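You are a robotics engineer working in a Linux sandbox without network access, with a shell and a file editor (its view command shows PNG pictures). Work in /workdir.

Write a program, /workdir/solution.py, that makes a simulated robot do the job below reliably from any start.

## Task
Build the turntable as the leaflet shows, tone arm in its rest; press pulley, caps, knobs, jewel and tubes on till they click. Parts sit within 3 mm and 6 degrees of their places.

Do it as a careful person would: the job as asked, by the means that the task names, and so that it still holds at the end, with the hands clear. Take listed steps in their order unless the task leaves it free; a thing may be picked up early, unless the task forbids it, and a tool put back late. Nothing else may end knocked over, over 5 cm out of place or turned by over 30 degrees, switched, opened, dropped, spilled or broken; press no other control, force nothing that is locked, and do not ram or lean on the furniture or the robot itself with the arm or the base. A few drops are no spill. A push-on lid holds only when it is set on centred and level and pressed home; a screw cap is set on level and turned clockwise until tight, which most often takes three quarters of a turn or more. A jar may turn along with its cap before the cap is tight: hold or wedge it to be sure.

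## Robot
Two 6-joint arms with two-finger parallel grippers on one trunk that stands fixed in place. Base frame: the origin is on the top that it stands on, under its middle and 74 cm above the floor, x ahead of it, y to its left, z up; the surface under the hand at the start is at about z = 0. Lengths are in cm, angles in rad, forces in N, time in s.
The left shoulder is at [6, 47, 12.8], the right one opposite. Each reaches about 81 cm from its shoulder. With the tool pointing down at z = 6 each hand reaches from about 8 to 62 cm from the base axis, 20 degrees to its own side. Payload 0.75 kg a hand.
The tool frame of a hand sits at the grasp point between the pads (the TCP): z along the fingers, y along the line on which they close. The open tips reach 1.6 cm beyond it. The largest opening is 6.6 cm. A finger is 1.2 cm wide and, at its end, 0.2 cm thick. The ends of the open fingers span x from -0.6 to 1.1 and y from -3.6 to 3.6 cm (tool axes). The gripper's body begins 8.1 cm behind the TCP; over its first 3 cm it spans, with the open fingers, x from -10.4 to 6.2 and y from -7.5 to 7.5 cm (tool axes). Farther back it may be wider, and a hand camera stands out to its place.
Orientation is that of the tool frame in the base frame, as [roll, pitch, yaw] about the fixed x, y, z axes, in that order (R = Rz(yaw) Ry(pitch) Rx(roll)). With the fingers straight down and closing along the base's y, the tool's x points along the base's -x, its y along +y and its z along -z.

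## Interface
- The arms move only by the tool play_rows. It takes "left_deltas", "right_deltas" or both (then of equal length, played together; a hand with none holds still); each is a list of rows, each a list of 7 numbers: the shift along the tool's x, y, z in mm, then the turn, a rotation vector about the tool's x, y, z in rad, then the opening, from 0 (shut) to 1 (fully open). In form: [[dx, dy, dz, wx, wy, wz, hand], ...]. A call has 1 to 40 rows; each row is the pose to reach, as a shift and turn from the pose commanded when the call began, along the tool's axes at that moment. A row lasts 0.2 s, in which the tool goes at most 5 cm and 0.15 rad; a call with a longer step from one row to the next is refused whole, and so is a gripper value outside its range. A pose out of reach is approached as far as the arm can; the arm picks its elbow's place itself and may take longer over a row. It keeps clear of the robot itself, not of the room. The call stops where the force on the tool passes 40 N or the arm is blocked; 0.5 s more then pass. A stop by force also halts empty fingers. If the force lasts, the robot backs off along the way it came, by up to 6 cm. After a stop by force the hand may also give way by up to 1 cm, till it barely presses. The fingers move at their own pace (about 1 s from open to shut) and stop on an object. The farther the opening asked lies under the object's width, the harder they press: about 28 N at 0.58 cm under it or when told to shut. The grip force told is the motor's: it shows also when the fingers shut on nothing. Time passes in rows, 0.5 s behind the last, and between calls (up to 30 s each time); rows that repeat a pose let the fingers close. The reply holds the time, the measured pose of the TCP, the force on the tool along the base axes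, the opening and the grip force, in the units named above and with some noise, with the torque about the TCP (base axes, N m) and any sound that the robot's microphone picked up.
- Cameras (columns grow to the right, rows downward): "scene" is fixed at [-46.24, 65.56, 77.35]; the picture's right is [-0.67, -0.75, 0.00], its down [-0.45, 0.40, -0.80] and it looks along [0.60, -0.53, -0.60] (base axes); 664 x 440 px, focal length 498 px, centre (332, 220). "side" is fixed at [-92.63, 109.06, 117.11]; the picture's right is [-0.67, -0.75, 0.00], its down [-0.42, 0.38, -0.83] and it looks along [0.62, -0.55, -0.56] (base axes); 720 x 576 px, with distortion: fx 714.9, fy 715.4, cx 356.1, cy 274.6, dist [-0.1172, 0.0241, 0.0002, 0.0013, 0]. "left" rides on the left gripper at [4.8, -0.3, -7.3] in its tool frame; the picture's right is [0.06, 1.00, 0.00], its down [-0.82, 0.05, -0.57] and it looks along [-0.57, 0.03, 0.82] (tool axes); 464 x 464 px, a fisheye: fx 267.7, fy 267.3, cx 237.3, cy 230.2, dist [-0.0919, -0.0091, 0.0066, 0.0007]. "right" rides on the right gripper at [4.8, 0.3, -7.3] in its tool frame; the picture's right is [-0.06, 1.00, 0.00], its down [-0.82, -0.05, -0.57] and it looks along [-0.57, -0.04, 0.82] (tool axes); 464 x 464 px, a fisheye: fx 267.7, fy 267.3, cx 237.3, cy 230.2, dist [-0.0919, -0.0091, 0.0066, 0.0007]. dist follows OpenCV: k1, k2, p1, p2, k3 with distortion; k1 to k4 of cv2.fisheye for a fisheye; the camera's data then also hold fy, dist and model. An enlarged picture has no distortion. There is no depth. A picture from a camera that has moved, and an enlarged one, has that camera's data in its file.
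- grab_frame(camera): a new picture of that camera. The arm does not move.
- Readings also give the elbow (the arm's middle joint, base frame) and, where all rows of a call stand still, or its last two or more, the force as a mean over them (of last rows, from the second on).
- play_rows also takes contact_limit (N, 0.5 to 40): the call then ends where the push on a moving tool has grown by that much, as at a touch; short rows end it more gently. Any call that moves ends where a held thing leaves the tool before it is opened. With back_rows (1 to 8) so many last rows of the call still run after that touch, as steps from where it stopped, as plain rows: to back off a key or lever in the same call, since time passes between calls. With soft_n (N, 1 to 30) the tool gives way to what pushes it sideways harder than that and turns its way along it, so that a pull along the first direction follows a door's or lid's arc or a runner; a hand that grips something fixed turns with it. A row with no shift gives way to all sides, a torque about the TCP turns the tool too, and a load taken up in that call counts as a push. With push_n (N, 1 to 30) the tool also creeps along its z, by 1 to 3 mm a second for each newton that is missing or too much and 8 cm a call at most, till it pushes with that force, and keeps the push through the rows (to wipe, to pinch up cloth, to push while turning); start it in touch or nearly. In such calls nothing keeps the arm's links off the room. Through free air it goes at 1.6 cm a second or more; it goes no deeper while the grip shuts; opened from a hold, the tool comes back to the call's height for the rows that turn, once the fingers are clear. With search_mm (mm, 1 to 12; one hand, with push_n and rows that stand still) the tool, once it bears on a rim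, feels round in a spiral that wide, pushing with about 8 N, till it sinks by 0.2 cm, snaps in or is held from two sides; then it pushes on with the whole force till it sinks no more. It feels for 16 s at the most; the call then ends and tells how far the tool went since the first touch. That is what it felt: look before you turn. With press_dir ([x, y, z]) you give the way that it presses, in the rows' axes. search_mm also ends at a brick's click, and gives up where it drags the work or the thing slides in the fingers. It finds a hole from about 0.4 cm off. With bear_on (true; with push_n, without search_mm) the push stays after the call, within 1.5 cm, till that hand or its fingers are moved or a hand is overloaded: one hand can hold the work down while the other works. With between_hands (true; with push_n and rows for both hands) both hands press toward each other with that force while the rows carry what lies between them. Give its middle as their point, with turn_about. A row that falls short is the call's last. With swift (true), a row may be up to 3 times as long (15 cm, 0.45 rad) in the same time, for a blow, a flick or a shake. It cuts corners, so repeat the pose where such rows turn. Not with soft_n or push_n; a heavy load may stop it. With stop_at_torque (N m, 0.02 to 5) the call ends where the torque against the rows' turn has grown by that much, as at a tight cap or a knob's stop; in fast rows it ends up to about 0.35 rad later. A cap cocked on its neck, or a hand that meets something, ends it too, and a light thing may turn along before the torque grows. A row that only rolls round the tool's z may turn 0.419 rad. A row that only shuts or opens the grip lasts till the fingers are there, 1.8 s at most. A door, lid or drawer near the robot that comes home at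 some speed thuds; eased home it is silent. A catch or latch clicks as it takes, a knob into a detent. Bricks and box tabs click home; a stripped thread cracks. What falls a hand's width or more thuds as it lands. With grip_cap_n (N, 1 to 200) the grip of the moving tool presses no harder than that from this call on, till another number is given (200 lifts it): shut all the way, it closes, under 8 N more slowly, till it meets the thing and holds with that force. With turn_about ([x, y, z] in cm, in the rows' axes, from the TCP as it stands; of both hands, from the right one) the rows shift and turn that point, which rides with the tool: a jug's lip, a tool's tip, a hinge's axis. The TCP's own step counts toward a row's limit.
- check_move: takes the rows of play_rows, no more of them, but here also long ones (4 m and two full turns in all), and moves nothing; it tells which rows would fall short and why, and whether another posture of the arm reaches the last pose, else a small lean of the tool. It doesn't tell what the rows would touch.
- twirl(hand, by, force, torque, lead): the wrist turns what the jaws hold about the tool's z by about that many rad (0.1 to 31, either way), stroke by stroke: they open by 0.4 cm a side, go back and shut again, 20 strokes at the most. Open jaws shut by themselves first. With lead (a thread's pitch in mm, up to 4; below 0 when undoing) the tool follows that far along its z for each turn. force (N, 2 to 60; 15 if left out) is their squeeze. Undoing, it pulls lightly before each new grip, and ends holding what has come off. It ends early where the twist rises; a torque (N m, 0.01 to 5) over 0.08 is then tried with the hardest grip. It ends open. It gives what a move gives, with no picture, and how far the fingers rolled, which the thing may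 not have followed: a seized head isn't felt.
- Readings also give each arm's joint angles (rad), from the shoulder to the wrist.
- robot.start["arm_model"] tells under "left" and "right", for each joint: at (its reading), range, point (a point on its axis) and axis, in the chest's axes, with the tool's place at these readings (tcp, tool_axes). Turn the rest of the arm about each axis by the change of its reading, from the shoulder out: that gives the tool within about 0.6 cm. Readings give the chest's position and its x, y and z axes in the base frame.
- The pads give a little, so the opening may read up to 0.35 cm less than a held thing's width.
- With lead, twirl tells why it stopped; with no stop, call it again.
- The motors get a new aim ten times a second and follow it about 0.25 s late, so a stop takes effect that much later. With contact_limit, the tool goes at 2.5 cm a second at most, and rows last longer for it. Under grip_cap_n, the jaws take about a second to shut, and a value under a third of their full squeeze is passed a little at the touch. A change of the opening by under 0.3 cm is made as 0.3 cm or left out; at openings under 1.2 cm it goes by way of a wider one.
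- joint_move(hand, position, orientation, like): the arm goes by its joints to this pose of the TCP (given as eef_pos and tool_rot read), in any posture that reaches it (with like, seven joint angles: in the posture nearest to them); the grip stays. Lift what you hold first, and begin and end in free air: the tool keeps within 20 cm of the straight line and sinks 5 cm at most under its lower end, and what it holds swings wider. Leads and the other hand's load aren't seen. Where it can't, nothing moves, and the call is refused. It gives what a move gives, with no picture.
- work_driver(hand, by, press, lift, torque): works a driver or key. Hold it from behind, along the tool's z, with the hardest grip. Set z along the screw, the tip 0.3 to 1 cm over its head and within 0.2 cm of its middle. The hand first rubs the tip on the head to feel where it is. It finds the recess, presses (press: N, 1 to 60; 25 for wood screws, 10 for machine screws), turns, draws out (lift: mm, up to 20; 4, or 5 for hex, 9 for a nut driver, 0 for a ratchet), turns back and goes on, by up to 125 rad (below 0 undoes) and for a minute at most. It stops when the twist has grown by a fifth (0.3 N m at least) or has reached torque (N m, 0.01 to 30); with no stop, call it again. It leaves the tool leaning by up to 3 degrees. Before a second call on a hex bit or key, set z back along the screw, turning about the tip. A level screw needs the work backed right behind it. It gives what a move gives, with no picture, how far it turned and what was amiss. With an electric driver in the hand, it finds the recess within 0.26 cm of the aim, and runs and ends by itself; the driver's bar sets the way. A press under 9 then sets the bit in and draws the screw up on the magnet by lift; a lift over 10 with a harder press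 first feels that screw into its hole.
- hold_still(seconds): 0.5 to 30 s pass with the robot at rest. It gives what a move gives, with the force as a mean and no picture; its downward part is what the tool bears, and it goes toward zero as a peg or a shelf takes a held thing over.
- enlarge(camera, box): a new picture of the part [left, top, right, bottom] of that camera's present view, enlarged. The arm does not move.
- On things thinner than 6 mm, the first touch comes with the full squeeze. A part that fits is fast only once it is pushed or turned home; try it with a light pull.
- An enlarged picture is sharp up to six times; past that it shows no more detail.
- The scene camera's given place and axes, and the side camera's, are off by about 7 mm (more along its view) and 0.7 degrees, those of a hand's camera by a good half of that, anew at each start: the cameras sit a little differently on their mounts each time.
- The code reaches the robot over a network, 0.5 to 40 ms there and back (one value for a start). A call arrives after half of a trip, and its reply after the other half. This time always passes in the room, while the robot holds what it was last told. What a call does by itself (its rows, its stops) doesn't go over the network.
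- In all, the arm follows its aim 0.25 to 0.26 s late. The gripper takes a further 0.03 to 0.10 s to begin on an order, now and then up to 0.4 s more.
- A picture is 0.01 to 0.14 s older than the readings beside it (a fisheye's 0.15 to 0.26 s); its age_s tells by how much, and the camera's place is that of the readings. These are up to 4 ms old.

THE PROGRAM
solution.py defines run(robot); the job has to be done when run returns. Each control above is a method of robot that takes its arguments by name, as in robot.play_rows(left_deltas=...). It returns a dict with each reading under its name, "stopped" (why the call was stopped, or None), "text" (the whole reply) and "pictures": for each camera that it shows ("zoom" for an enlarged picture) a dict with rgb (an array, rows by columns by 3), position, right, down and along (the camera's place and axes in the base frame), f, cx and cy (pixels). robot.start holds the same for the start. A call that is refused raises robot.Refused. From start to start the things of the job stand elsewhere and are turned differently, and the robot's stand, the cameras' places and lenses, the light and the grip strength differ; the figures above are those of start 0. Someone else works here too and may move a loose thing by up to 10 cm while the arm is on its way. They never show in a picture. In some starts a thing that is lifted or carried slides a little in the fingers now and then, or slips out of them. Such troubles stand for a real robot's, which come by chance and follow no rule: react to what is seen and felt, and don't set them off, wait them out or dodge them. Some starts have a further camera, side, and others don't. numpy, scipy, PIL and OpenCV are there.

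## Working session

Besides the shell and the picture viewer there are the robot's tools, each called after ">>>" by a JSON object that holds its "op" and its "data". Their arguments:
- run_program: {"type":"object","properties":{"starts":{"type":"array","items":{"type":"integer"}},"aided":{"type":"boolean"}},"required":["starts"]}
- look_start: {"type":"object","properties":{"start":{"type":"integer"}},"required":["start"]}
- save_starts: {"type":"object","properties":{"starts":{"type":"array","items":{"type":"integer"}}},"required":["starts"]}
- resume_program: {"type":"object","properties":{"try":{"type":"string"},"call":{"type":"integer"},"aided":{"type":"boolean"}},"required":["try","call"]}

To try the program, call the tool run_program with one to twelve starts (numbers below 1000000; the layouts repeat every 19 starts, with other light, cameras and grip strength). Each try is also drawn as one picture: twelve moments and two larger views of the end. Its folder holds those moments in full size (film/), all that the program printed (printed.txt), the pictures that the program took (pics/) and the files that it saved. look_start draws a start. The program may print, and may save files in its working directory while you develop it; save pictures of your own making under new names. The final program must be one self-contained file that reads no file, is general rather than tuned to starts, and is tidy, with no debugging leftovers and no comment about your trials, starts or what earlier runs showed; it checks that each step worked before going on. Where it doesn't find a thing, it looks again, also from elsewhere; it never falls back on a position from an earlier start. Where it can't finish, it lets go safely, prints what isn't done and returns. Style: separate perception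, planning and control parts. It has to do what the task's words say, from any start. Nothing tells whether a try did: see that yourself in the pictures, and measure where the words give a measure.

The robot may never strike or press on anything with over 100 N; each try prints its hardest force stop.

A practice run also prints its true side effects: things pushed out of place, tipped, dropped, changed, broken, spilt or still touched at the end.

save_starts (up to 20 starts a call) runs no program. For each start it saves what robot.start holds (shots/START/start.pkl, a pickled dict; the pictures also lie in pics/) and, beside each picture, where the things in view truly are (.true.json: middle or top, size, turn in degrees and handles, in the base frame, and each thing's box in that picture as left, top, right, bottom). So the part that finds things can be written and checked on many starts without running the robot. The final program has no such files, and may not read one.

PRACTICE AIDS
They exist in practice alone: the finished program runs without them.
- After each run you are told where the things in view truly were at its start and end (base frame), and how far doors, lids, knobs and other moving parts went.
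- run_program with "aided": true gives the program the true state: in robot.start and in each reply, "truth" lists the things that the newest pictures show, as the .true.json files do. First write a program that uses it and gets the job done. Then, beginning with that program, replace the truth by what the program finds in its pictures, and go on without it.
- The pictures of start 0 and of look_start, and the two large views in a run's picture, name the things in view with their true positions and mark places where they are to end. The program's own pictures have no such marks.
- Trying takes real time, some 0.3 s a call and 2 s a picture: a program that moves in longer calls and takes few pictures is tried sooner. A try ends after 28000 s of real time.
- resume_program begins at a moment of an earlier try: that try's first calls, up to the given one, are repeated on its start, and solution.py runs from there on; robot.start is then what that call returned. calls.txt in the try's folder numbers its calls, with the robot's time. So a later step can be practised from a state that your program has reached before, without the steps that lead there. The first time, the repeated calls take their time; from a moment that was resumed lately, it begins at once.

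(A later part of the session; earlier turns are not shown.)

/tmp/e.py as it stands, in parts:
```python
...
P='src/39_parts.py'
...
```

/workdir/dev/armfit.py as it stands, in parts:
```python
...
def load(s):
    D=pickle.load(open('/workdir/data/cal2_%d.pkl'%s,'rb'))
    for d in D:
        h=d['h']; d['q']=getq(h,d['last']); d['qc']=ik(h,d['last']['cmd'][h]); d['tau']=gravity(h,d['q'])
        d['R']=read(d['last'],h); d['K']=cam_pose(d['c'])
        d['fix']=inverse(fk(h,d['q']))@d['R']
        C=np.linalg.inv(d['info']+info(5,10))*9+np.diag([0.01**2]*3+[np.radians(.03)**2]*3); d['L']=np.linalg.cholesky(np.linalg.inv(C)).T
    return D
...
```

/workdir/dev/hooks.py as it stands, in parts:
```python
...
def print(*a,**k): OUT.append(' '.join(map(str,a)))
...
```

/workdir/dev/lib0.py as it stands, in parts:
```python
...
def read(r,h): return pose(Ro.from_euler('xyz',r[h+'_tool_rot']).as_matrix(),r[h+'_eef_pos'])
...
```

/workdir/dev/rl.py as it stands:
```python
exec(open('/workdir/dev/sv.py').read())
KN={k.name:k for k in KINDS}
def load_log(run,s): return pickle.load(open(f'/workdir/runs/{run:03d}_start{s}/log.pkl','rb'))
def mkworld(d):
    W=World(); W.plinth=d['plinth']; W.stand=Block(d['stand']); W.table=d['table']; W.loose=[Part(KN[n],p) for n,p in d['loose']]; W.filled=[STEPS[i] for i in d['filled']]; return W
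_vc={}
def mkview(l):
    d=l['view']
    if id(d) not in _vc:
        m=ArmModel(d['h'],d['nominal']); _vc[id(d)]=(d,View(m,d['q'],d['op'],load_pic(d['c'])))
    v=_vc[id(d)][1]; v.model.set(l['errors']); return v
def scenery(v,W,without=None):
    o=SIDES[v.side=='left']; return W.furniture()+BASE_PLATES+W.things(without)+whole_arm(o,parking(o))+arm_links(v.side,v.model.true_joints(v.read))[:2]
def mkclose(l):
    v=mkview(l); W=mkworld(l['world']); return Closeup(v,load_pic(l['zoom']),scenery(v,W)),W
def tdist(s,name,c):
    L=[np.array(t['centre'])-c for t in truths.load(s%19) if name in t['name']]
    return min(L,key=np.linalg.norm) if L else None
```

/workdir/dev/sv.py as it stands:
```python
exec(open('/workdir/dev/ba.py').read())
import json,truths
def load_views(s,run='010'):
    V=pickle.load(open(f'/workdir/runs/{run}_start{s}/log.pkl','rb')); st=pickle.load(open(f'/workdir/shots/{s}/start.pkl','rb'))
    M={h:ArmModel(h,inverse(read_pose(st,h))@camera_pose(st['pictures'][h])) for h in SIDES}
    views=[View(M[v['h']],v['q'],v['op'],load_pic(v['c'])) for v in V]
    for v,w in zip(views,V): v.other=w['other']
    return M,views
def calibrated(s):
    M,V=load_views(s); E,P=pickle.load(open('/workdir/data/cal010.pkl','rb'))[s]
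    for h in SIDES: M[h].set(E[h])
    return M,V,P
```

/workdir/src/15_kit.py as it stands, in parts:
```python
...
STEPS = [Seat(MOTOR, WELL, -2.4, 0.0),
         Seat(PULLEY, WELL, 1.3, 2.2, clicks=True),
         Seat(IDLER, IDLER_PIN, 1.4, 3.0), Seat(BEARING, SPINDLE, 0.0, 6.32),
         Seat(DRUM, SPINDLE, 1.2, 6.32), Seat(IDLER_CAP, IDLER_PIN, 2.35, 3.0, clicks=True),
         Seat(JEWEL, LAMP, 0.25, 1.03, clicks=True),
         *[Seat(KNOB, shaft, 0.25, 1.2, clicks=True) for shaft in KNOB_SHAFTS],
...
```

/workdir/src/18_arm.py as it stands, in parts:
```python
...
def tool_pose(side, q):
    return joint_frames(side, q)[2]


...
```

View /tmp/a.png

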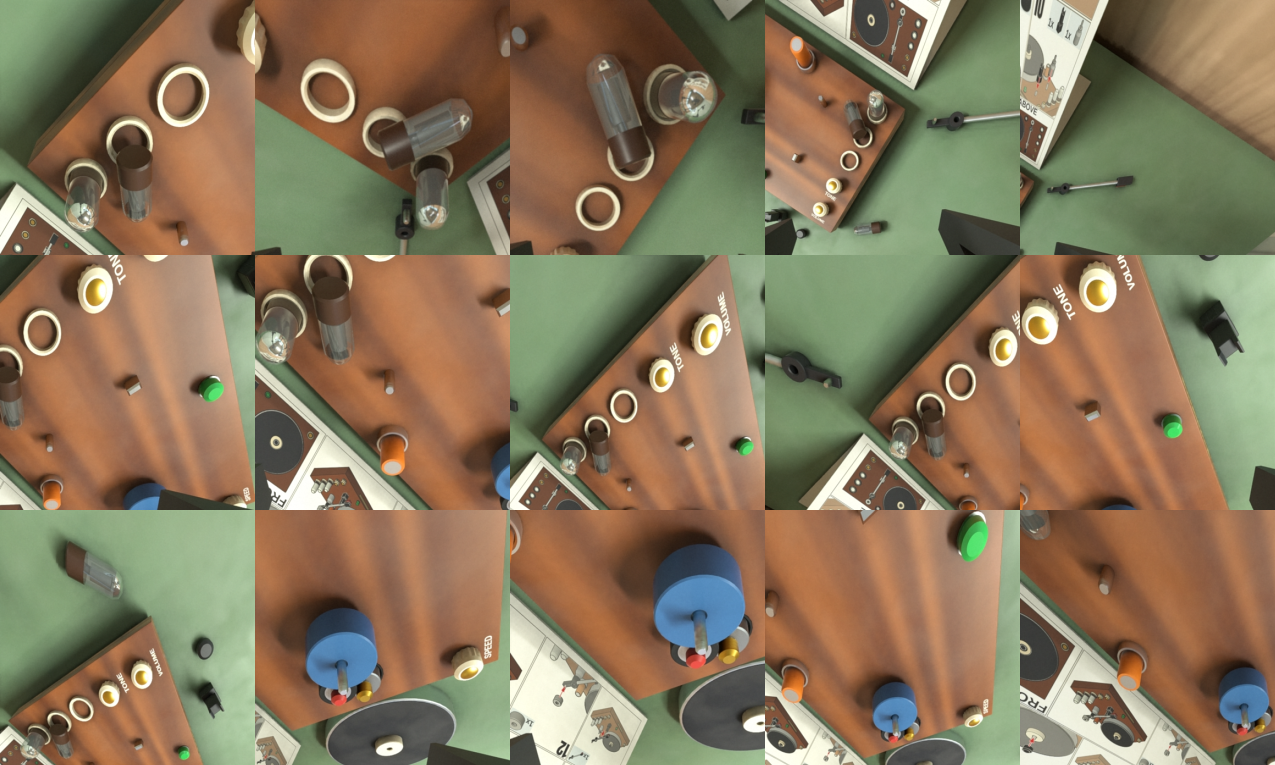

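```bash
cd /workdir && for f in runs/017_start*/dev.txt; do echo "== $f"; grep -E -B3 -A8 "trying again" $f | grep -v "no click" | grep -vE "poke|press|jump|^--" | cut -c1-260 | head -44; done 2>/dev/null | head -150
```

```text
== runs/017_start10/dev.txt
 after 0.87 [-0.01, -0.02, -0.07] [2.0, -1.0, 0.0]
Stopped: the tube could not be fitted.
Not fitted: tube, tube, platter, spindle cap, arm rest, arm pillar, tone arm, counterweight
== runs/017_start11/dev.txt
== runs/017_start12/dev.txt
 after 0.61 [-0.01, -0.01, -0.09] [1.0, -1.0, 0.0]
Stopped: the tube could not be fitted.
Not fitted: tube, tube, platter, spindle cap, arm rest, arm pillar, tone arm, counterweight
== runs/017_start2/dev.txt
 after 0.43 [-0.01, -0.02, -0.31] [1.0, -1.0, 0.0]
Stopped: the tube could not be fitted.
Not fitted: tube, platter, spindle cap, arm rest, arm pillar, tone arm, counterweight
== runs/017_start3/dev.txt
 move  left 0 0 up seat [12.8, 11.66, 2.39] cost 1.14 cpu 5
 hover 0.65 [12.64, 11.6, 2.32]
   ! 90 insert stopped in row 5 (left hand): the held thing left the tool; the commanded pose is now the  None
motor: the left hand does not hold the part; trying again
  believe True motor 1 [12.8, 11.8, 2.4] e0.55 c0.99 g0.79=0.70; idler wheel 1 [13.2, 11.9, 0.4] e0.28 c0.65 g0.78=0.44; motor -1 [12.6, 11.8, 2.3] e0.27 c0.50 g0.80=0.40;
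 search find_again ['motor'] -> [] calls 5
 move  left 0 12 up seat [12.76, 11.81, 2.39] cost 1.43 cpu 3
 hover 0.66 [12.64, 11.67, 2.39]
 held 0.58 [0.01, -0.02, -0.18] [0.0, 0.0, -0.0]
 down [0.04, 0.02, 2.82] [1.94, 0.82, 0.19] [0.04, -0.08]
== runs/017_start5/dev.txt
== runs/017_start7/dev.txt
== runs/017_start9/dev.txt
 after 0.59 [0.0, 0.0, 0.08] [0.0, 0.0, -0.0]
Stopped: the idler cap could not be fitted.
Not fitted: idler cap, lamp jewel, knob, knob, knob, capacitor, tube, tube, tube, platter, spindle cap, arm rest, arm pillar, tone arm, counterweight
```

```bash
cd /workdir && python3 - <<'E'
exec(open('/workdir/dev/rl.py').read())
import glob,re
for d in sorted(glob.glob('runs/01[57]_start*')):
    r,s=map(int,re.findall(r'\d+',d)); C=pickle.load(open(d+'/calls.pkl','rb')); t0=0; prev=None
    for i,c in enumerate(C,1):
        if c.get('stopped') and 'force' not in c['stopped']:
            T=tool_pose(c['side'],c['read']); P=tool_pose(prev['side'],prev['read']); A=tool_pose(c['side'],c['aim2']) if 'aim2' in c else T
            print(r,s,i,STEPS[c['step']].kind.name,c['phase'],'from',P[:3,3].round(1),'at',T[:3,3].round(1),'dt',round(c['time_s']-prev['time_s'],1),c['heard'],c['stopped'][:100])
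        if 'read' in c and 'time_s' in c: prev=c
E
```

```text
15 3 88 motor insert from [12.8 10.8  4.2] at [17.3 13.  17.2] dt 2.8 None stopped in row 8 (left hand): the held thing left the tool; the commanded pose is now the measured o
15 3 1352 counterweight put_down from [ 28.1 -16.1   1.8] at [ 24.6 -13.    8.9] dt 2.3 None stopped in row 7 (right hand): the held thing left the tool; the commanded pose is now the measured 
15 6 97 motor insert from [45.8 10.9  4. ] at [45.  10.8 14.4] dt 2.3 None stopped in row 6 (left hand): the held thing left the tool; the commanded pose is now the measured o
15 6 479 tube put_down from [ 29.  -48.3   2.3] at [ 38.4 -34.3  16.6] dt 3.5 thud stopped in row 11 (right hand): the held thing left the tool; the commanded pose is now the measured
17 3 90 motor insert from [12.8 10.8  4.2] at [12.7 10.9 11.9] dt 2.5 None stopped in row 5 (left hand): the held thing left the tool; the commanded pose is now the measured o
```

```bash
cd /workdir && ls && wc -l src/*
```

```text
data
dev
exp
pics
runs
shots
solution.py
src
start0
    13 src/00_head.py
   266 src/10_geometry.py
   191 src/15_kit.py
    75 src/18_arm.py
    28 src/20_hand.py
   130 src/22_room.py
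   195 src/30_picture.py
    90 src/35_calibration.py
   197 src/38_view.py
   210 src/39_parts.py
   211 src/50_routes.py
   269 src/55_moves.py
   155 src/60_control.py
    87 src/65_rig.py
   182 src/70_scout.py
   252 src/80_fitter.py
    16 src/90_run.py
  2567 total
```

```bash
cd /workdir && cat src/00_head.py src/10_geometry.py src/15_kit.py src/18_arm.py src/20_hand.py src/22_room.py
```

```text
import collections
import copy
import functools
import itertools
import math
from dataclasses import dataclass, field

import cv2
import numpy as np
from scipy.optimize import least_squares, linear_sum_assignment
from scipy.spatial import ConvexHull
from scipy.spatial.transform import Rotation

# =============================================================================
# Geometry: poses, and the three kinds of solid that everything is described with
# =============================================================================

UP = np.array([0.0, 0.0, 1.0])


def rot(vector):
    return Rotation.from_rotvec(vector).as_matrix()


def rotvec(matrix):
    return Rotation.from_matrix(matrix).as_rotvec()


def rot_y(angle):
    c, s = math.cos(angle), math.sin(angle)
    return np.array([[c, 0.0, s], [0.0, 1.0, 0.0], [-s, 0.0, c]])


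def rot_z(angle):
    c, s = math.cos(angle), math.sin(angle)
    return np.array([[c, -s, 0.0], [s, c, 0.0], [0.0, 0.0, 1.0]])


def pose(position=(0.0, 0.0, 0.0), rotation=None):
    T = np.eye(4)
    T[:3, 3] = position
    if rotation is not None:
        T[:3, :3] = rotation
    return T


def inverse(T):
    return pose(-T[:3, :3].T @ T[:3, 3], T[:3, :3].T)


def apply(T, points):
    return np.asarray(points, float) @ T[:3, :3].T + T[:3, 3]


def shifted(T, shift):
    return pose(T[:3, 3] + shift, T[:3, :3])


def nudged(T, step):
    """T shifted by step[:3] and turned about its own origin by step[3:], both in the outer axes."""
    return pose(T[:3, 3] + step[:3], rot(step[3:]) @ T[:3, :3])


def difference(T, origin):
    """The step that nudges `origin` into T."""
    return np.concatenate([T[:3, 3] - origin[:3, 3], rotvec(T[:3, :3] @ origin[:3, :3].T)])


def unit(vector):
    return vector / (np.linalg.norm(vector, axis=-1, keepdims=True) + 1e-12)


def wrap(angle):
    return (angle + math.pi) % (2 * math.pi) - math.pi


def yaw_of(T):
    return math.atan2(T[1, 0], T[0, 0])


def turn_between(a, b):
    """The shortest rotation that takes direction a to direction b."""
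    axis = np.cross(a, b)
    return rot(unit(axis) * math.atan2(np.linalg.norm(axis), np.dot(a, b)))


def sample_line(a, b, spacing):
    count = max(2, int(np.linalg.norm(b - a) / spacing))
    share = (np.arange(count)[:, None] + 0.5) / count
    return a + share * (b - a), np.tile(unit(b - a), (count, 1))


def sample_circle(radius, z, spacing):
    count = max(10, int(2 * math.pi * radius / spacing))
    angle = np.arange(count) * 2 * math.pi / count
    c, s = np.cos(angle), np.sin(angle)
    return np.stack([radius * c, radius * s, np.full(count, z)], 1), np.stack([-s, c, 0 * s], 1)


class Lathe:
    """A turned solid. `profile` runs up its outside as (radius, height).

    `rings` are the circles that show on it, if other than the profile's corners.
    """

    def __init__(self, profile, rings=None, at=None):
        self.profile = np.array(profile, float)
        self.rings = list(profile if rings is None else rings)
        self.at = np.eye(4) if at is None else at
        self.radius = self.profile[:, 0].max()
        self.foot, self.top = self.profile[0, 1], self.profile[-1, 1]
        self.cones = [(a, b) for a, b in zip(self.profile, self.profile[1:]) if b[1] > a[1]]
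        self.centre = apply(self.at, [0, 0, (self.foot + self.top) / 2])
        self.extent = math.hypot(self.radius, (self.top - self.foot) / 2)
        self.slim = self.radius < 3.0 and self.top - self.foot > 0.15

    def moved(self, T):
        other = copy.copy(self)
        other.at, other.centre = T @ self.at, apply(T, self.centre)
        return other

    def edges(self, eye, spacing):
        """Points and tangents along all creases and along the outline as seen from `eye`."""
        eye = apply(inverse(self.at), eye)
        pieces = [(np.zeros((0, 3)),) * 2] + [sample_circle(r, z, spacing) for r, z in self.rings]
        away, bearing = math.hypot(eye[0], eye[1]), math.atan2(eye[1], eye[0])
        for (r0, z0), (r1, z1) in self.cones:
            level = r0 + (r1 - r0) * (eye[2] - z0) / (z1 - z0)
            if abs(level) < away and math.hypot(r1 - r0, z1 - z0) > 2 * spacing:
                for angle in bearing + np.array([-1, 1]) * math.acos(level / away):
                    out = np.array([math.cos(angle), math.sin(angle), 0.0])
                    pieces.append(sample_line(out * r0 + UP * z0, out * r1 + UP * z1, spacing))
        points, tangents = map(np.concatenate, zip(*pieces))
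        return apply(self.at, points), tangents @ self.at[:3, :3].T

    def hides(self, eye, points, skin=0.012):
        """For each point, whether this solid lies between it and the eye."""
        back = inverse(self.at)
        p = apply(back, points)
        d = apply(back, eye) - p
        dz = np.where(np.abs(d[:, 2]) < 1e-9, 1e-9, d[:, 2])
        hidden = np.zeros(len(p), bool)
        for (r0, z0), (r1, z1) in self.cones:
            ta, tb = (z0 + skin / 4 - p[:, 2]) / dz, (z1 - skin / 4 - p[:, 2]) / dz
            lo, hi = np.maximum(np.minimum(ta, tb), 0.0), np.minimum(np.maximum(ta, tb), 1.0)
            slope = (r1 - r0) / (z1 - z0)
            r, dr = r0 - skin + slope * (p[:, 2] - z0), slope * dz
            a = d[:, 0] ** 2 + d[:, 1] ** 2 - dr ** 2
            b = p[:, 0] * d[:, 0] + p[:, 1] * d[:, 1] - r * dr
            c = p[:, 0] ** 2 + p[:, 1] ** 2 - r ** 2
            for t in (lo, hi, np.clip(-b / np.maximum(a, 1e-9), lo, hi)):
                hidden |= (lo < hi) & ((a * t + 2 * b) * t + c < 0)
        return hidden

    def distance(self, points):
        """Signed distance from the solid, taken as a stack of cylinders."""
        p = apply(inverse(self.at), points)
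        radial = np.hypot(p[..., 0], p[..., 1])
        nearest = np.inf
        for (r0, z0), (r1, z1) in self.cones:
            out, off = radial - max(r0, r1), np.maximum(z0 - p[..., 2], p[..., 2] - z1)
            gap = np.hypot(np.maximum(out, 0), np.maximum(off, 0)) + np.minimum(np.maximum(out, off), 0)
            nearest = np.minimum(nearest, gap)
        return nearest

    def surface(self, spacing):
        """Points spread over the side and the ends."""
        heights = np.linspace(self.foot, self.top, int((self.top - self.foot) / spacing) + 2)
        circles = [(np.interp(z, self.profile[:, 1], self.profile[:, 0]), z) for z in heights]
        circles += [(r, self.foot) for r in np.arange(0, self.profile[0, 0], spacing)]
        return apply(self.at, np.concatenate([sample_circle(r, z, spacing)[0] for r, z in circles]))


class Block:
    """A convex solid with the given corners. `creases`, if given, pairs the corners of the edges that show."""

    def __init__(self, corners, creases=None):
        self.corners = np.array(corners, float)
        hull = ConvexHull(self.corners)
        self.planes = hull.equations[np.unique(hull.equations.round(6), axis=0, return_index=True)[1]]
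        self.creases = creases or [np.delete(simplex, k) for i, simplex in enumerate(hull.simplices)
                                   for k, j in enumerate(hull.neighbors[i])
                                   if i < j and hull.equations[i, :3] @ hull.equations[j, :3] < 0.97]
        self.centre = (self.corners.min(0) + self.corners.max(0)) / 2
        self.extent = np.linalg.norm(self.corners - self.centre, axis=1).max()
        self.slim = self.extent < 4.0

    def moved(self, T):
        other = copy.copy(self)
        normals = self.planes[:, :3] @ T[:3, :3].T
        other.planes = np.column_stack([normals, self.planes[:, 3] - normals @ T[:3, 3]])
        other.corners, other.centre = apply(T, self.corners), apply(T, self.centre)
        return other

    def edges(self, eye, spacing):
        pieces = [sample_line(self.corners[i], self.corners[j], spacing) for i, j in self.creases]
        return tuple(map(np.concatenate, zip(*pieces)))

    def hides(self, eye, points, skin=0.012):
        height = points @ self.planes[:, :3].T + self.planes[:, 3] + skin
        rate = (eye - points) @ self.planes[:, :3].T
        t = -height / np.where(np.abs(rate) < 1e-9, 1e-9, rate)
        return np.where(rate <= -1e-9, t, 0.0).max(1).clip(0) < np.where(rate > -1e-9, t, 1.0).min(1).clip(None, 1)

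    def distance(self, points):
        """Signed distance from the farthest face plane: never more than the true distance."""
        return (points @ self.planes[:, :3].T + self.planes[:, 3]).max(-1)

    def surface(self, spacing):
        low, high = self.corners.min(0), self.corners.max(0)
        axes = [np.linspace(a, b, int((b - a) / spacing) + 2) for a, b in zip(low, high)]
        grid = np.stack(np.meshgrid(*axes), -1).reshape(-1, 3)
        depth = self.distance(grid)
        return np.concatenate([self.corners, self.edges(None, spacing)[0], grid[(depth < 1e-6) & (depth > -spacing / 2)]])


class Ball:
    slim = True

    def __init__(self, centre, radius):
        self.centre, self.extent = np.array(centre, float), radius

    def moved(self, T):
        return Ball(apply(T, self.centre), self.extent)

    def edges(self, eye, spacing):
        forward = self.extent ** 2 / np.linalg.norm(eye - self.centre)
        points, tangents = sample_circle(math.sqrt(self.extent ** 2 - forward ** 2), forward, spacing)
        facing = turn_between(UP, unit(eye - self.centre))
        return self.centre + points @ facing.T, tangents @ facing.T

    def hides(self, eye, points, skin=0.012):
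        rays = unit(eye - points)
        return self.distance(points + rays * ((self.centre - points) * rays).sum(1, keepdims=True).clip(0)) < -skin

    def distance(self, points):
        return np.linalg.norm(points - self.centre, axis=-1) - self.extent

    def surface(self, spacing):
        angles = np.linspace(0, math.pi, int(math.pi * self.extent / spacing) + 2)
        circles = [sample_circle(self.extent * math.sin(a), self.extent * math.cos(a), spacing)[0] for a in angles]
        return self.centre + np.concatenate(circles)


def box(x, y, z):
    return Block(list(itertools.product(x, y, z)))


def post(x, y, profile, rings=None):
    return Lathe(profile, rings, pose((x, y, 0.0)))


def rod(start, end, radius):
    along = np.subtract(end, start)
    return Lathe([(radius, 0.0), (radius, np.linalg.norm(along))], [], pose(start, turn_between(UP, unit(along))))


def moved(solids, T):
    return [solid.moved(T) for solid in solids]


def hidden_by(solids, eye, points):
    """For each point, whether any of the solids hides it from the eye."""
    hidden = np.zeros(len(points), bool)
    rays = unit(points - eye)
    for solid in solids:
        to_centre = solid.centre - eye
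        near = ~hidden & (to_centre @ to_centre - (rays @ to_centre) ** 2 < solid.extent ** 2)
        if near.any():
            hidden[near] = solid.hides(eye, points[near])
    return hidden


def visible_edges(solids, eye, spacing):
    points, tangents = map(np.concatenate, zip(*[solid.edges(eye, spacing) for solid in solids]))
    seen = ~hidden_by(solids, eye, points)
    return points[seen], tangents[seen]


# =============================================================================
# The kit: shapes of the plinth and the parts (cm), and the leaflet's steps
# =============================================================================

DECK_HEIGHT = 4.6     # the plinth's frame lies in the middle of its deck


def pin(x, y, radius, foot, top):
    tip = max(radius - 0.12, radius * 2 / 3)
    return post(x, y, [(radius, foot), (radius, top - 0.22), (tip, top)], [(radius, foot), (tip, top)])


def socket(x, y, outer, inner, height):
    return post(x, y, [(outer, 0.0), (outer, height - 0.13)], [(outer, 0.0), (outer, height), (inner, height - 0.12)])


def knob_shaft(x, y):
    corners = [(x + 0.605 * math.sin(k * math.pi / 3), y + 0.605 * math.cos(k * math.pi / 3), z)
               for k in range(6) for z in (0.0, 0.21)]
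    return [Block(corners), pin(x, y, 0.3, 0.21, 1.2)]


WELL, IDLER_PIN, SPINDLE = (-12.82, 0.5), (-11.14, 2.45), (-7.0, 0.5)
LAMP, CAPACITOR_RING, PILLAR_PIN, REST_PEG = (1.8, -9.0), (1.2, 8.8), (6.2, 5.5), (6.2, -3.5)
KNOB_SHAFTS = [(-14.9, -8.3), (13.8, -3.8), (13.8, -8.2)]
TUBE_SOCKETS = [(13.8, 8.5), (13.8, 4.6), (13.8, 0.7)]

PLINTH = [box((-17.0, 17.0), (-11.0, 11.0), (-3.72, 0.0)),
          post(*WELL, [(1.97, -0.1), (1.97, 0.02)], [(1.97, 0.025)]),
          post(*IDLER_PIN, [(0.5, 0.0), (0.5, 1.4)]), pin(*IDLER_PIN, 0.3, 1.4, 3.0),
          pin(*SPINDLE, 0.36, 0.0, 6.32),
          post(*LAMP, [(0.9, 0.0), (0.9, 0.23)], [(0.9, 0.23)]), pin(*LAMP, 0.4, 0.23, 1.03),
          socket(*CAPACITOR_RING, 1.325, 1.037, 1.0), pin(*PILLAR_PIN, 0.4, 0.0, 2.2),
          Block([(REST_PEG[0] + i * x, REST_PEG[1] + j * y, z) for i in (-1, 1) for j in (-1, 1)
                 for x, y, z in ((0.3, 0.6, 0.0), (0.3, 0.6, 1.41), (0.176, 0.475, 1.62))]),
          *[solid for shaft in KNOB_SHAFTS for solid in knob_shaft(*shaft)],
          *[socket(*place, 1.428, 1.14, 0.7) for place in TUBE_SOCKETS]]


def wheel(radius, height, bore, *marks, chamfer=0.06):
    side = [(radius, chamfer), (radius, height - chamfer), (radius - chamfer, height)]
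    return [Lathe([(radius - chamfer, 0.0), *side], side + [(r, height) for r in (bore, *marks)])]


def cap(radius, shoulder, crown, height, *marks):
    profile = [(radius, 0.0), (radius, shoulder), (crown, height)]
    return [Lathe(profile, profile + [(r, height) for r in marks])]


# Hues against that of the green table (see `hue`): the usual one, and its spread.
PAINTS = {"table": ((0.0, 0.0, -0.1), (0.05, 0.05, 0.35)), "wood": ((0.75, -0.12, -0.3), (0.17, 0.13, 0.35)),
          "black": ((0.16, 0.21, -0.8), (0.06, 0.07, 0.32)), "steel": ((0.15, 0.21, 0.2), (0.05, 0.05, 0.33)),
          "cream": ((0.19, 0.08, 0.25), (0.06, 0.07, 0.4)), "glass": ((0.1, 0.13, -0.38), (0.06, 0.08, 0.28)),
          "brass": ((0.41, -0.8, -0.4), (0.11, 0.28, 0.45)), "brown": ((0.37, 0.01, -0.8), (0.11, 0.08, 0.3)),
          "orange": ((0.62, -0.38, -0.25), (0.13, 0.18, 0.4)), "red": ((1.15, 0.07, -0.48), (0.16, 0.11, 0.32)),
          "green": ((-0.83, -0.48, -0.48), (0.18, 0.12, 0.3)), "blue": ((-0.2, 0.53, -0.15), (0.12, 0.12, 0.35))}


def band(colour, radius, height):
    """A circle of points where a part has this colour."""
    return colour, sample_circle(radius + 0.005, height + 0.005, 0.35)[0]


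def stripe(colour, start, end):
    return colour, sample_line(np.array(start), np.array(end), 0.25)[0]


def faces(colour, radius, height):
    """Such circles on the top and on the underside."""
    return [band(colour, radius, height), band(colour, radius, -0.01)]


@dataclass(frozen=True)
class Hold:
    """A place where the fingers can take a part."""
    width: float            # between the fingers
    height: float           # of the fingertips' ends above the part's foot
    spin: int = 0           # the way round the part (degrees)
    along: float = 0.0      # off its axis, along its y: good for carrying only


@dataclass(eq=False)
< truncated lines 362-394 >
..."green", 0.65, -0.01)], [Hold(1.6, 0.35)])
KNOB = Kind("knob", cap(1.16, 1.42, 0.86, 1.72, 0.7),
            [band("brass", 0.4, 1.75), band("cream", 1.0, 1.58), band("cream", 1.16, 0.9), band("cream", 0.8, -0.01)], [Hold(2.3, 0.5)])
CAPACITOR = Kind("capacitor",
                 [Lathe([(0.9, 0.0), (1.0, 0.1), (1.0, 3.7), (0.9, 3.8)], [(1.0, 0.1), (0.9, 3.8), (0.7, 3.8)])],
                 [band("steel", 0.4, 3.8), band("orange", 0.82, 3.8), band("orange", 1.0, 3.0), band("orange", 1.0, 2.0),
                  band("orange", 0.7, -0.01)],
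                 [Hold(2.0, 2.0)])
TUBE = Kind("tube",
            [Lathe([(1.0, 0.0), (1.1, 0.15), (1.1, 1.6), (1.06, 1.6), (1.06, 4.26)], [(1.0, 0.0), (1.1, 1.6)]),
             Ball((0.0, 0.0, 4.26), 1.06)],
            [band("brown", 1.1, 0.5), band("brown", 1.1, 1.15), band("glass", 1.06, 2.4), band("glass", 1.06, 3.4)],
            [Hold(2.12, 2.3)])
PLATTER = Kind("platter",
               [Lathe([(9.0, 0.0), (9.0, 2.4), (8.9, 2.5), (1.9, 2.5), (1.9, 3.72), (1.82, 3.8)],
                      [(9.0, 2.4), (8.73, 2.5), (1.9, 2.51), (1.9, 3.72), (0.495, 3.8)])],
               [band("cream", 1.2, 3.8), band("black", 3.5, 2.5), band("black", 8.0, 2.5)], [Hold(3.8, 2.8)])
SPINDLE_CAP = Kind("spindle cap", cap(0.96, 1.05, 0.66, 1.35),
                   [band("black", 0.35, 1.35), band("black", 0.8, 1.2), band("black", 0.96, 0.5), band("black", 0.7, -0.01)], [Hold(1.92, 0.35)])
REST = Kind("arm rest",
            [box((-0.94, 0.94), (-1.2, 1.2), (0.0, 2.05)), box((-0.8, 0.8), (-0.56, 0.56), (2.05, 4.8)),
             *[Block([(side * x, y, z) for y in (-0.56, 0.56)
                      for x, z in ((0.5, 4.8), (0.8, 4.8), (0.8, 5.82), (0.5, 5.5))]) for side in (1, -1)]],
            [stripe("black", (x, y, 2.1), (x, y, 4.7)) for x, y in ((0.81, 0), (-0.81, 0), (0, 0.57), (0, -0.57))]
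            + [stripe("black", (-0.6, y, z), (0.6, y, z)) for y, z in ((0.9, 2.06), (-0.9, 2.06), (0.0, 4.81))],
            [Hold(1.12, 3.0), Hold(1.6, 3.0, 90)], turns=2)
PILLAR = Kind("arm pillar",
              [Lathe([(1.3, 0.0), (1.3, 2.4), (0.9, 3.0), (0.9, 3.98)], [(1.3, 0.05), (1.3, 2.4), (0.9, 3.98)]),
               pin(0, 0, 0.35, 3.98, 5.78)],
              [band("steel", 0.63, 3.98), band("steel", 0.08, 5.78)], [Hold(2.6, 1.3)])
TONE_ARM = Kind("tone arm",
                [Lathe([(1.07, 0.0), (1.07, 2.0)], [(1.07, 0.02), (1.07, 2.0), (0.48, 2.0)]),
                 box((-0.5, 0.5), (0.85, 4.3), (0.9, 1.6)), pin(0, 3.45, 0.3, 1.6, 3.05),
                 rod((0, -1.0, 1.3), (0, -12.1, 1.3), 0.33), box((-0.86, 0.86), (-15.25, -12.1), (1.0, 1.6)),
                 box((-0.72, 0.72), (-14.95, -12.8), (0.0, 1.0))],
                [band("black", 0.78, 2.0), stripe("black", (0, 1.3, 1.61), (0, 2.8, 1.61)),
                 stripe("steel", (0, -2.0, 1.64), (0, -11.0, 1.64)), stripe("black", (0, -12.5, 1.61), (0, -15.0, 1.61))],
                [Hold(2.14, 0.6, 90), Hold(2.14, 0.6, -90), Hold(0.66, 0.75, 90, -4.5), Hold(0.66, 0.75, -90, -4.5)],
                turns=1)
COUNTERWEIGHT = Kind("counterweight", wheel(1.25, 1.3, 0.435),
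                     faces("steel", 0.8, 1.3), [Hold(2.5, 0.4)])


@dataclass(eq=False)
class Seat:
    """Where a part belongs, in the plinth's frame."""
    kind: Kind
    place: tuple
    height: float       # of the part's foot once it is home
    mouth: float        # of the part's foot when it first meets its pin or socket
    clicks: bool = False

    @property
    def pose(self):
        return pose((*self.place, self.height))

    @property
    def solids(self):
        return moved(self.kind.solids, self.pose)


STEPS = [Seat(MOTOR, WELL, -2.4, 0.0),
         Seat(PULLEY, WELL, 1.3, 2.2, clicks=True),
         Seat(IDLER, IDLER_PIN, 1.4, 3.0), Seat(BEARING, SPINDLE, 0.0, 6.32),
         Seat(DRUM, SPINDLE, 1.2, 6.32), Seat(IDLER_CAP, IDLER_PIN, 2.35, 3.0, clicks=True),
         Seat(JEWEL, LAMP, 0.25, 1.03, clicks=True),
         *[Seat(KNOB, shaft, 0.25, 1.2, clicks=True) for shaft in KNOB_SHAFTS],
         Seat(CAPACITOR, CAPACITOR_RING, 0.0, 1.0),
         *[Seat(TUBE, place, 0.0, 0.7, clicks=True) for place in TUBE_SOCKETS],
         Seat(PLATTER, SPINDLE, 1.7, 4.3),
         Seat(SPINDLE_CAP, SPINDLE, 5.5, 6.32, clicks=True),
         Seat(REST, REST_PEG, 0.0, 1.62), Seat(PILLAR, PILLAR_PIN, 0.0, 2.2),
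         Seat(TONE_ARM, PILLAR_PIN, 3.98, 5.78),
         Seat(COUNTERWEIGHT, (PILLAR_PIN[0], PILLAR_PIN[1] + 3.45), 5.45, 7.03)]
KINDS = list(dict.fromkeys(seat.kind for seat in STEPS))


# =============================================================================
# The robot: kinematics of an arm, and the shape of a hand
# =============================================================================

SIDES = ("left", "right")
SHOULDER = {"left": np.array([6.0, 47.0, 12.8]), "right": np.array([6.0, -47.0, 12.8])}
UPPER_ARM, ELBOW_KINK = math.hypot(30.0, 5.955), math.atan2(5.955, 30.0)
FOREARM, WRIST_TO_TOOL = 30.0, 19.97

# Joints: waist, shoulder, elbow, forearm roll, wrist pitch, wrist roll. The limits leave room for calibration.
JOINT_LOW = np.array([-2.9, -1.7, 0.42, -2.9, 0.2, -2.9])
JOINT_HIGH = np.array([2.9, 1.19, 2.9, 2.9, 2.14, 2.9])
JOINT_STIFFNESS = np.array([43.0, 265.0, 227.0, 10.4, 37.0, 10.4])     # N m / rad


def joint_frames(side, q):
    """The axis of each joint, a point on that axis, and the tool's pose."""
    waist = rot_z(q[0])
    elbow = SHOULDER[side] + waist @ rot_y(q[1] + ELBOW_KINK)[:, 2] * UPPER_ARM
    forearm = waist @ rot_y(q[1] + q[2]) @ rot_z(q[3])
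    wrist = elbow + forearm[:, 2] * FOREARM
    tool = forearm @ rot_y(q[4]) @ rot_z(q[5])
    axes = np.array([UP, waist[:, 1], waist[:, 1], forearm[:, 2], forearm[:, 1], tool[:, 2]])
    points = np.array([SHOULDER[side], SHOULDER[side], elbow, wrist, wrist, wrist])
    return axes, points, pose(wrist + tool[:, 2] * WRIST_TO_TOOL, tool)


def tool_pose(side, q):
    return joint_frames(side, q)[2]


def joints_for(side, T):
    """The joint angles that give a tool pose; the arm is left stretched towards a pose that is too far."""
    wrist = T[:3, 3] - WRIST_TO_TOOL * T[:3, 2] - SHOULDER[side]
    waist, out = math.atan2(wrist[1], wrist[0]), math.hypot(wrist[0], wrist[1])
    cosine = min(max((wrist @ wrist - UPPER_ARM ** 2 - FOREARM ** 2) / (2 * UPPER_ARM * FOREARM), -1.0), 1.0)
    bend = math.acos(cosine)
    lean = math.atan2(out, wrist[2]) - math.atan2(FOREARM * math.sin(bend), UPPER_ARM + FOREARM * cosine)
    M = (rot_z(waist) @ rot_y(lean + bend)).T @ T[:3, :3]
    return np.array([waist, lean - ELBOW_KINK, bend + ELBOW_KINK, math.atan2(M[1, 2], M[0, 2]),
                     math.acos(min(max(M[2, 2], -1.0), 1.0)), math.atan2(M[2, 1], -M[2, 0])])


def within_limits(q, slack=0.0):
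    return bool(np.all((q > JOINT_LOW - slack) & (q < JOINT_HIGH + slack)))


def gravity_load(side, q):
    """Roughly the torque (N m) that the arm's own weight puts on each joint."""
    axes, points, tool = joint_frames(side, q)
    shoulder, elbow, wrist = points[1:4]
    links = [(0.8, shoulder + 0.65 * (elbow - shoulder), 2), (0.9, (elbow + wrist) / 2, 3),
             (1.0, wrist + 8 * tool[:3, 2] - 0.5 * tool[:3, 0], 6)]
    load = np.zeros(6)
    for mass, centre, joints in links:
        lever = centre - points[:joints]
        load[:joints] += 0.0981 * mass * (axes[:joints, 1] * lever[:, 0] - axes[:joints, 0] * lever[:, 1])
    return load


def wind_up(side, q, force, point):
    """How far each joint's aim must lead it for the hand to push with this force at this point."""
    axes, points, _ = joint_frames(side, q)
    return np.cross(axes, (point - points) / 100) @ force / JOINT_STIFFNESS


def hand_down(position, heading, tilt=0.0):
    """A tool pose with the fingers down, the camera looking towards `heading`, and the tips swung that way."""
    return pose(position, rot_z(heading) @ rot_y(math.pi - tilt))


def heading_to(side, point):
    return math.atan2(point[1] - SHOULDER[side][1], point[0] - SHOULDER[side][0])


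# =============================================================================
# The hand's shape, in the tool frame
# =============================================================================

TIP_X, TIP_Z = 0.33, 1.6      # middle of the fingertips' ends
PINCH = np.array([TIP_X, 0.0, TIP_Z - 0.3])     # the point of the tool that is put on a part's axis
FULL_OPENING = 6.6

# Sections through one shut finger, from the tip back: (z, least x, most x, inner y, outer y).
FINGER_SECTIONS = [(TIP_Z, -0.19, 0.85, -0.01, 0.04), (-2.0, -1.5, 1.62, 0.355, 1.51),
                   (-4.8, -3.2, 3.5, 0.6, 2.8), (-7.3, -2.8, 3.0, 0.5, 2.8)]

HAND_BODY = [box((-3.4, 3.6), (-7.7, 7.7), (-9.9, -7.35)),       # rail
             box((-11.2, -3.0), (-2.5, 2.5), (-14.0, -9.0)),     # bracket
             box((-3.2, 3.2), (-3.5, 3.5), (-22.0, -9.9)),       # wrist
             box((3.0, 6.4), (-1.4, 1.4), (-9.6, -7.0))]         # camera


@functools.lru_cache(maxsize=64)
def fingers(opening):
    """The solids of both fingers; the first two are the tips, with the edges that the hand's camera sees."""
    solids = []
    for pair in zip(FINGER_SECTIONS, FINGER_SECTIONS[1:]):
        corners = np.array([(x, y + opening / 2, z) for z, x0, x1, y0, y1 in pair for y in (y0, y1) for x in (x0, x1)])
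        solids += [Block(corners * [1, side, 1], [(0, 1), (0, 4), (3, 7)]) for side in (1, -1)]
    return solids


# =============================================================================
# The room: what else stands on the table, and where everything is
# =============================================================================

MAST = [Lathe([(5.0, 0.0), (5.0, 4.8), (3.8, 4.8), (3.8, 9.5)]), rod((0, 0, 8), (-19, 0, 60), 2.6)]
LEAFLET_STAND = Block([(x, y, z) for y in (-21.2, 21.2) for x, z in ((0, 0), (0, 0.5), (14.9, 26.3), (19.5, 0))])
UNSEEN_STAND = Block([(x, y, z) for y in (-45.0, 45.0) for x, z in ((45, 0), (60, 26.3), (65, 0))])
TABLE_AREA = ((-4.0, 76.0), (-86.0, 86.0))     # the table lies within this
SAFE_AREA = ((-4.0, 66.0), (-56.0, 68.0))      # and no wall stands within this


def arm_base(side):
    x, y, _ = SHOULDER[side]
    return [post(x, y, [(7.5, 0.0), (7.5, 7.5), (5.5, 7.5), (5.5, 15.5)]), box((x - 20, x), (y - 7, y + 7), (0, 6))]


def base_margin(side, points):
    """How far these points of a hand stay outside the space that the robot keeps free about that arm's base."""
    radii = np.interp(points[:, 2], [0, 3, 6, 9, 12, 15, 18, 24], [9.4, 10.8, 12.0, 9.6, 7.3, 8.2, 8.6, 4.5])
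    return (np.linalg.norm((points - SHOULDER[side])[:, :2], axis=1) - radii).min()


BASE_PLATES = [post(x, y, [(10.9, -1.0), (10.9, 0.6)]) for x, y, _ in SHOULDER.values()]


def arm_links(side, q):
    shoulder, elbow, wrist = joint_frames(side, q)[1][1:4]
    knee = shoulder + 30.0 * rot_z(q[0]) @ rot_y(q[1])[:, 2]
    return [rod(shoulder, knee, 3.8), rod(knee - 0.5 * (elbow - knee), elbow, 3.8), rod(elbow, wrist, 3.8)]


def whole_arm(side, q):
    return arm_links(side, q) + moved(fingers(FULL_OPENING) + HAND_BODY, tool_pose(side, q))


@dataclass(eq=False)
class Part:
    kind: Kind
    pose: np.ndarray
    stays_in_reach: bool = False

    @property
    def solids(self):
        return moved(self.kind.solids, self.pose)

    @property
    def centre(self):
        return apply(self.pose, self.kind.centre)

    @property
    def level(self):
        """The height of what it rests on."""
        lowest = apply(self.pose, self.kind.points)[:, 2].min()
        return next((level for level in (0.0, DECK_HEIGHT) if abs(lowest - level) < 0.6), lowest)


class World:
    """What is known of the table and the things on it."""

    def __init__(self):
        self.plinth = None
        self.stand = UNSEEN_STAND
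        self.table = SAFE_AREA
        self.loose = []      # parts that lie about
        self.filled = []     # seats that have their part
        self.clicked = []    # seats whose part has been heard to click

    def is_done(self, seat):
        return seat in self.filled and (seat in self.clicked or not seat.clicks)

    def vacate(self, seat):
        self.filled = [other for other in self.filled if other is not seat]
        self.clicked = [other for other in self.clicked if other is not seat]

    def furniture(self):
        return [self.stand, *MAST, *arm_base("left"), *arm_base("right")]

    def turntable(self):
        """The plinth with the parts fitted so far, in the plinth's frame."""
        return PLINTH + [solid for seat in self.filled for solid in seat.solids]

    def things(self, without=None):
        """The turntable and the loose parts, in the base frame."""
        solids = [] if self.plinth is None else moved(self.turntable(), self.plinth)
        return solids + [solid for part in self.loose if part is not without for solid in part.solids]

    def beyond_deck(self, points):
        """How far points lie outside the deck, seen from above."""
        return (np.abs(apply(inverse(self.plinth), points)[..., :2]) - [17.0, 11.0]).max(-1)

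    def tiles(self):
        """Points in the plinth's frame, one within 5 cm of each place where a part may come to lie on the turntable."""
        tiles = [(x, y, 0.0) for x in (-12.6, -4.2, 4.2, 12.6) for y in (-7.2, 0.0, 7.2)]
        if any(seat.kind is PLATTER for seat in self.filled):
            tiles += [(SPINDLE[0] + x, SPINDLE[1] + y, 4.2) for x in (-4.5, 4.5) for y in (-4.5, 4.5)]
        return np.array(tiles)

    def has_room_for(self, part):
        """Whether the part can be there without cutting into what is known."""
        return all(solid.distance(apply(part.pose, part.kind.points)).min() > -0.45 for solid in self.things())

    def missing(self):
        """The kinds of the parts that are neither fitted nor known to lie somewhere, one entry a part."""
        kinds = [seat.kind for seat in STEPS if seat not in self.filled]
        for part in self.loose:
            if part.kind in kinds:
                kinds.remove(part.kind)
        return kinds

    def when_due(self, kind, tidied):
        """This world as it will be when the last part of a kind is due, and that part's seat.
        Unless `tidied`, the parts that are fitted by then also still lie about."""
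        later = copy.copy(self)
        seat = [seat for seat in STEPS if seat.kind is kind][-1]
        later.filled = STEPS[:STEPS.index(seat)]
        later.loose = [part for part in self.loose if not tidied or KINDS.index(part.kind) >= KINDS.index(kind)]
        return later, seat

    def take_note(self, part):
        """Enters a sighted part. Returns whether that told anything new."""
        for known in self.loose:
            if known.kind is part.kind and np.linalg.norm(known.centre - part.centre) < 1.8:
                known.pose = part.pose
                return False
        if part.kind not in self.missing():
            return False
        self.loose.append(part)
        return True
```

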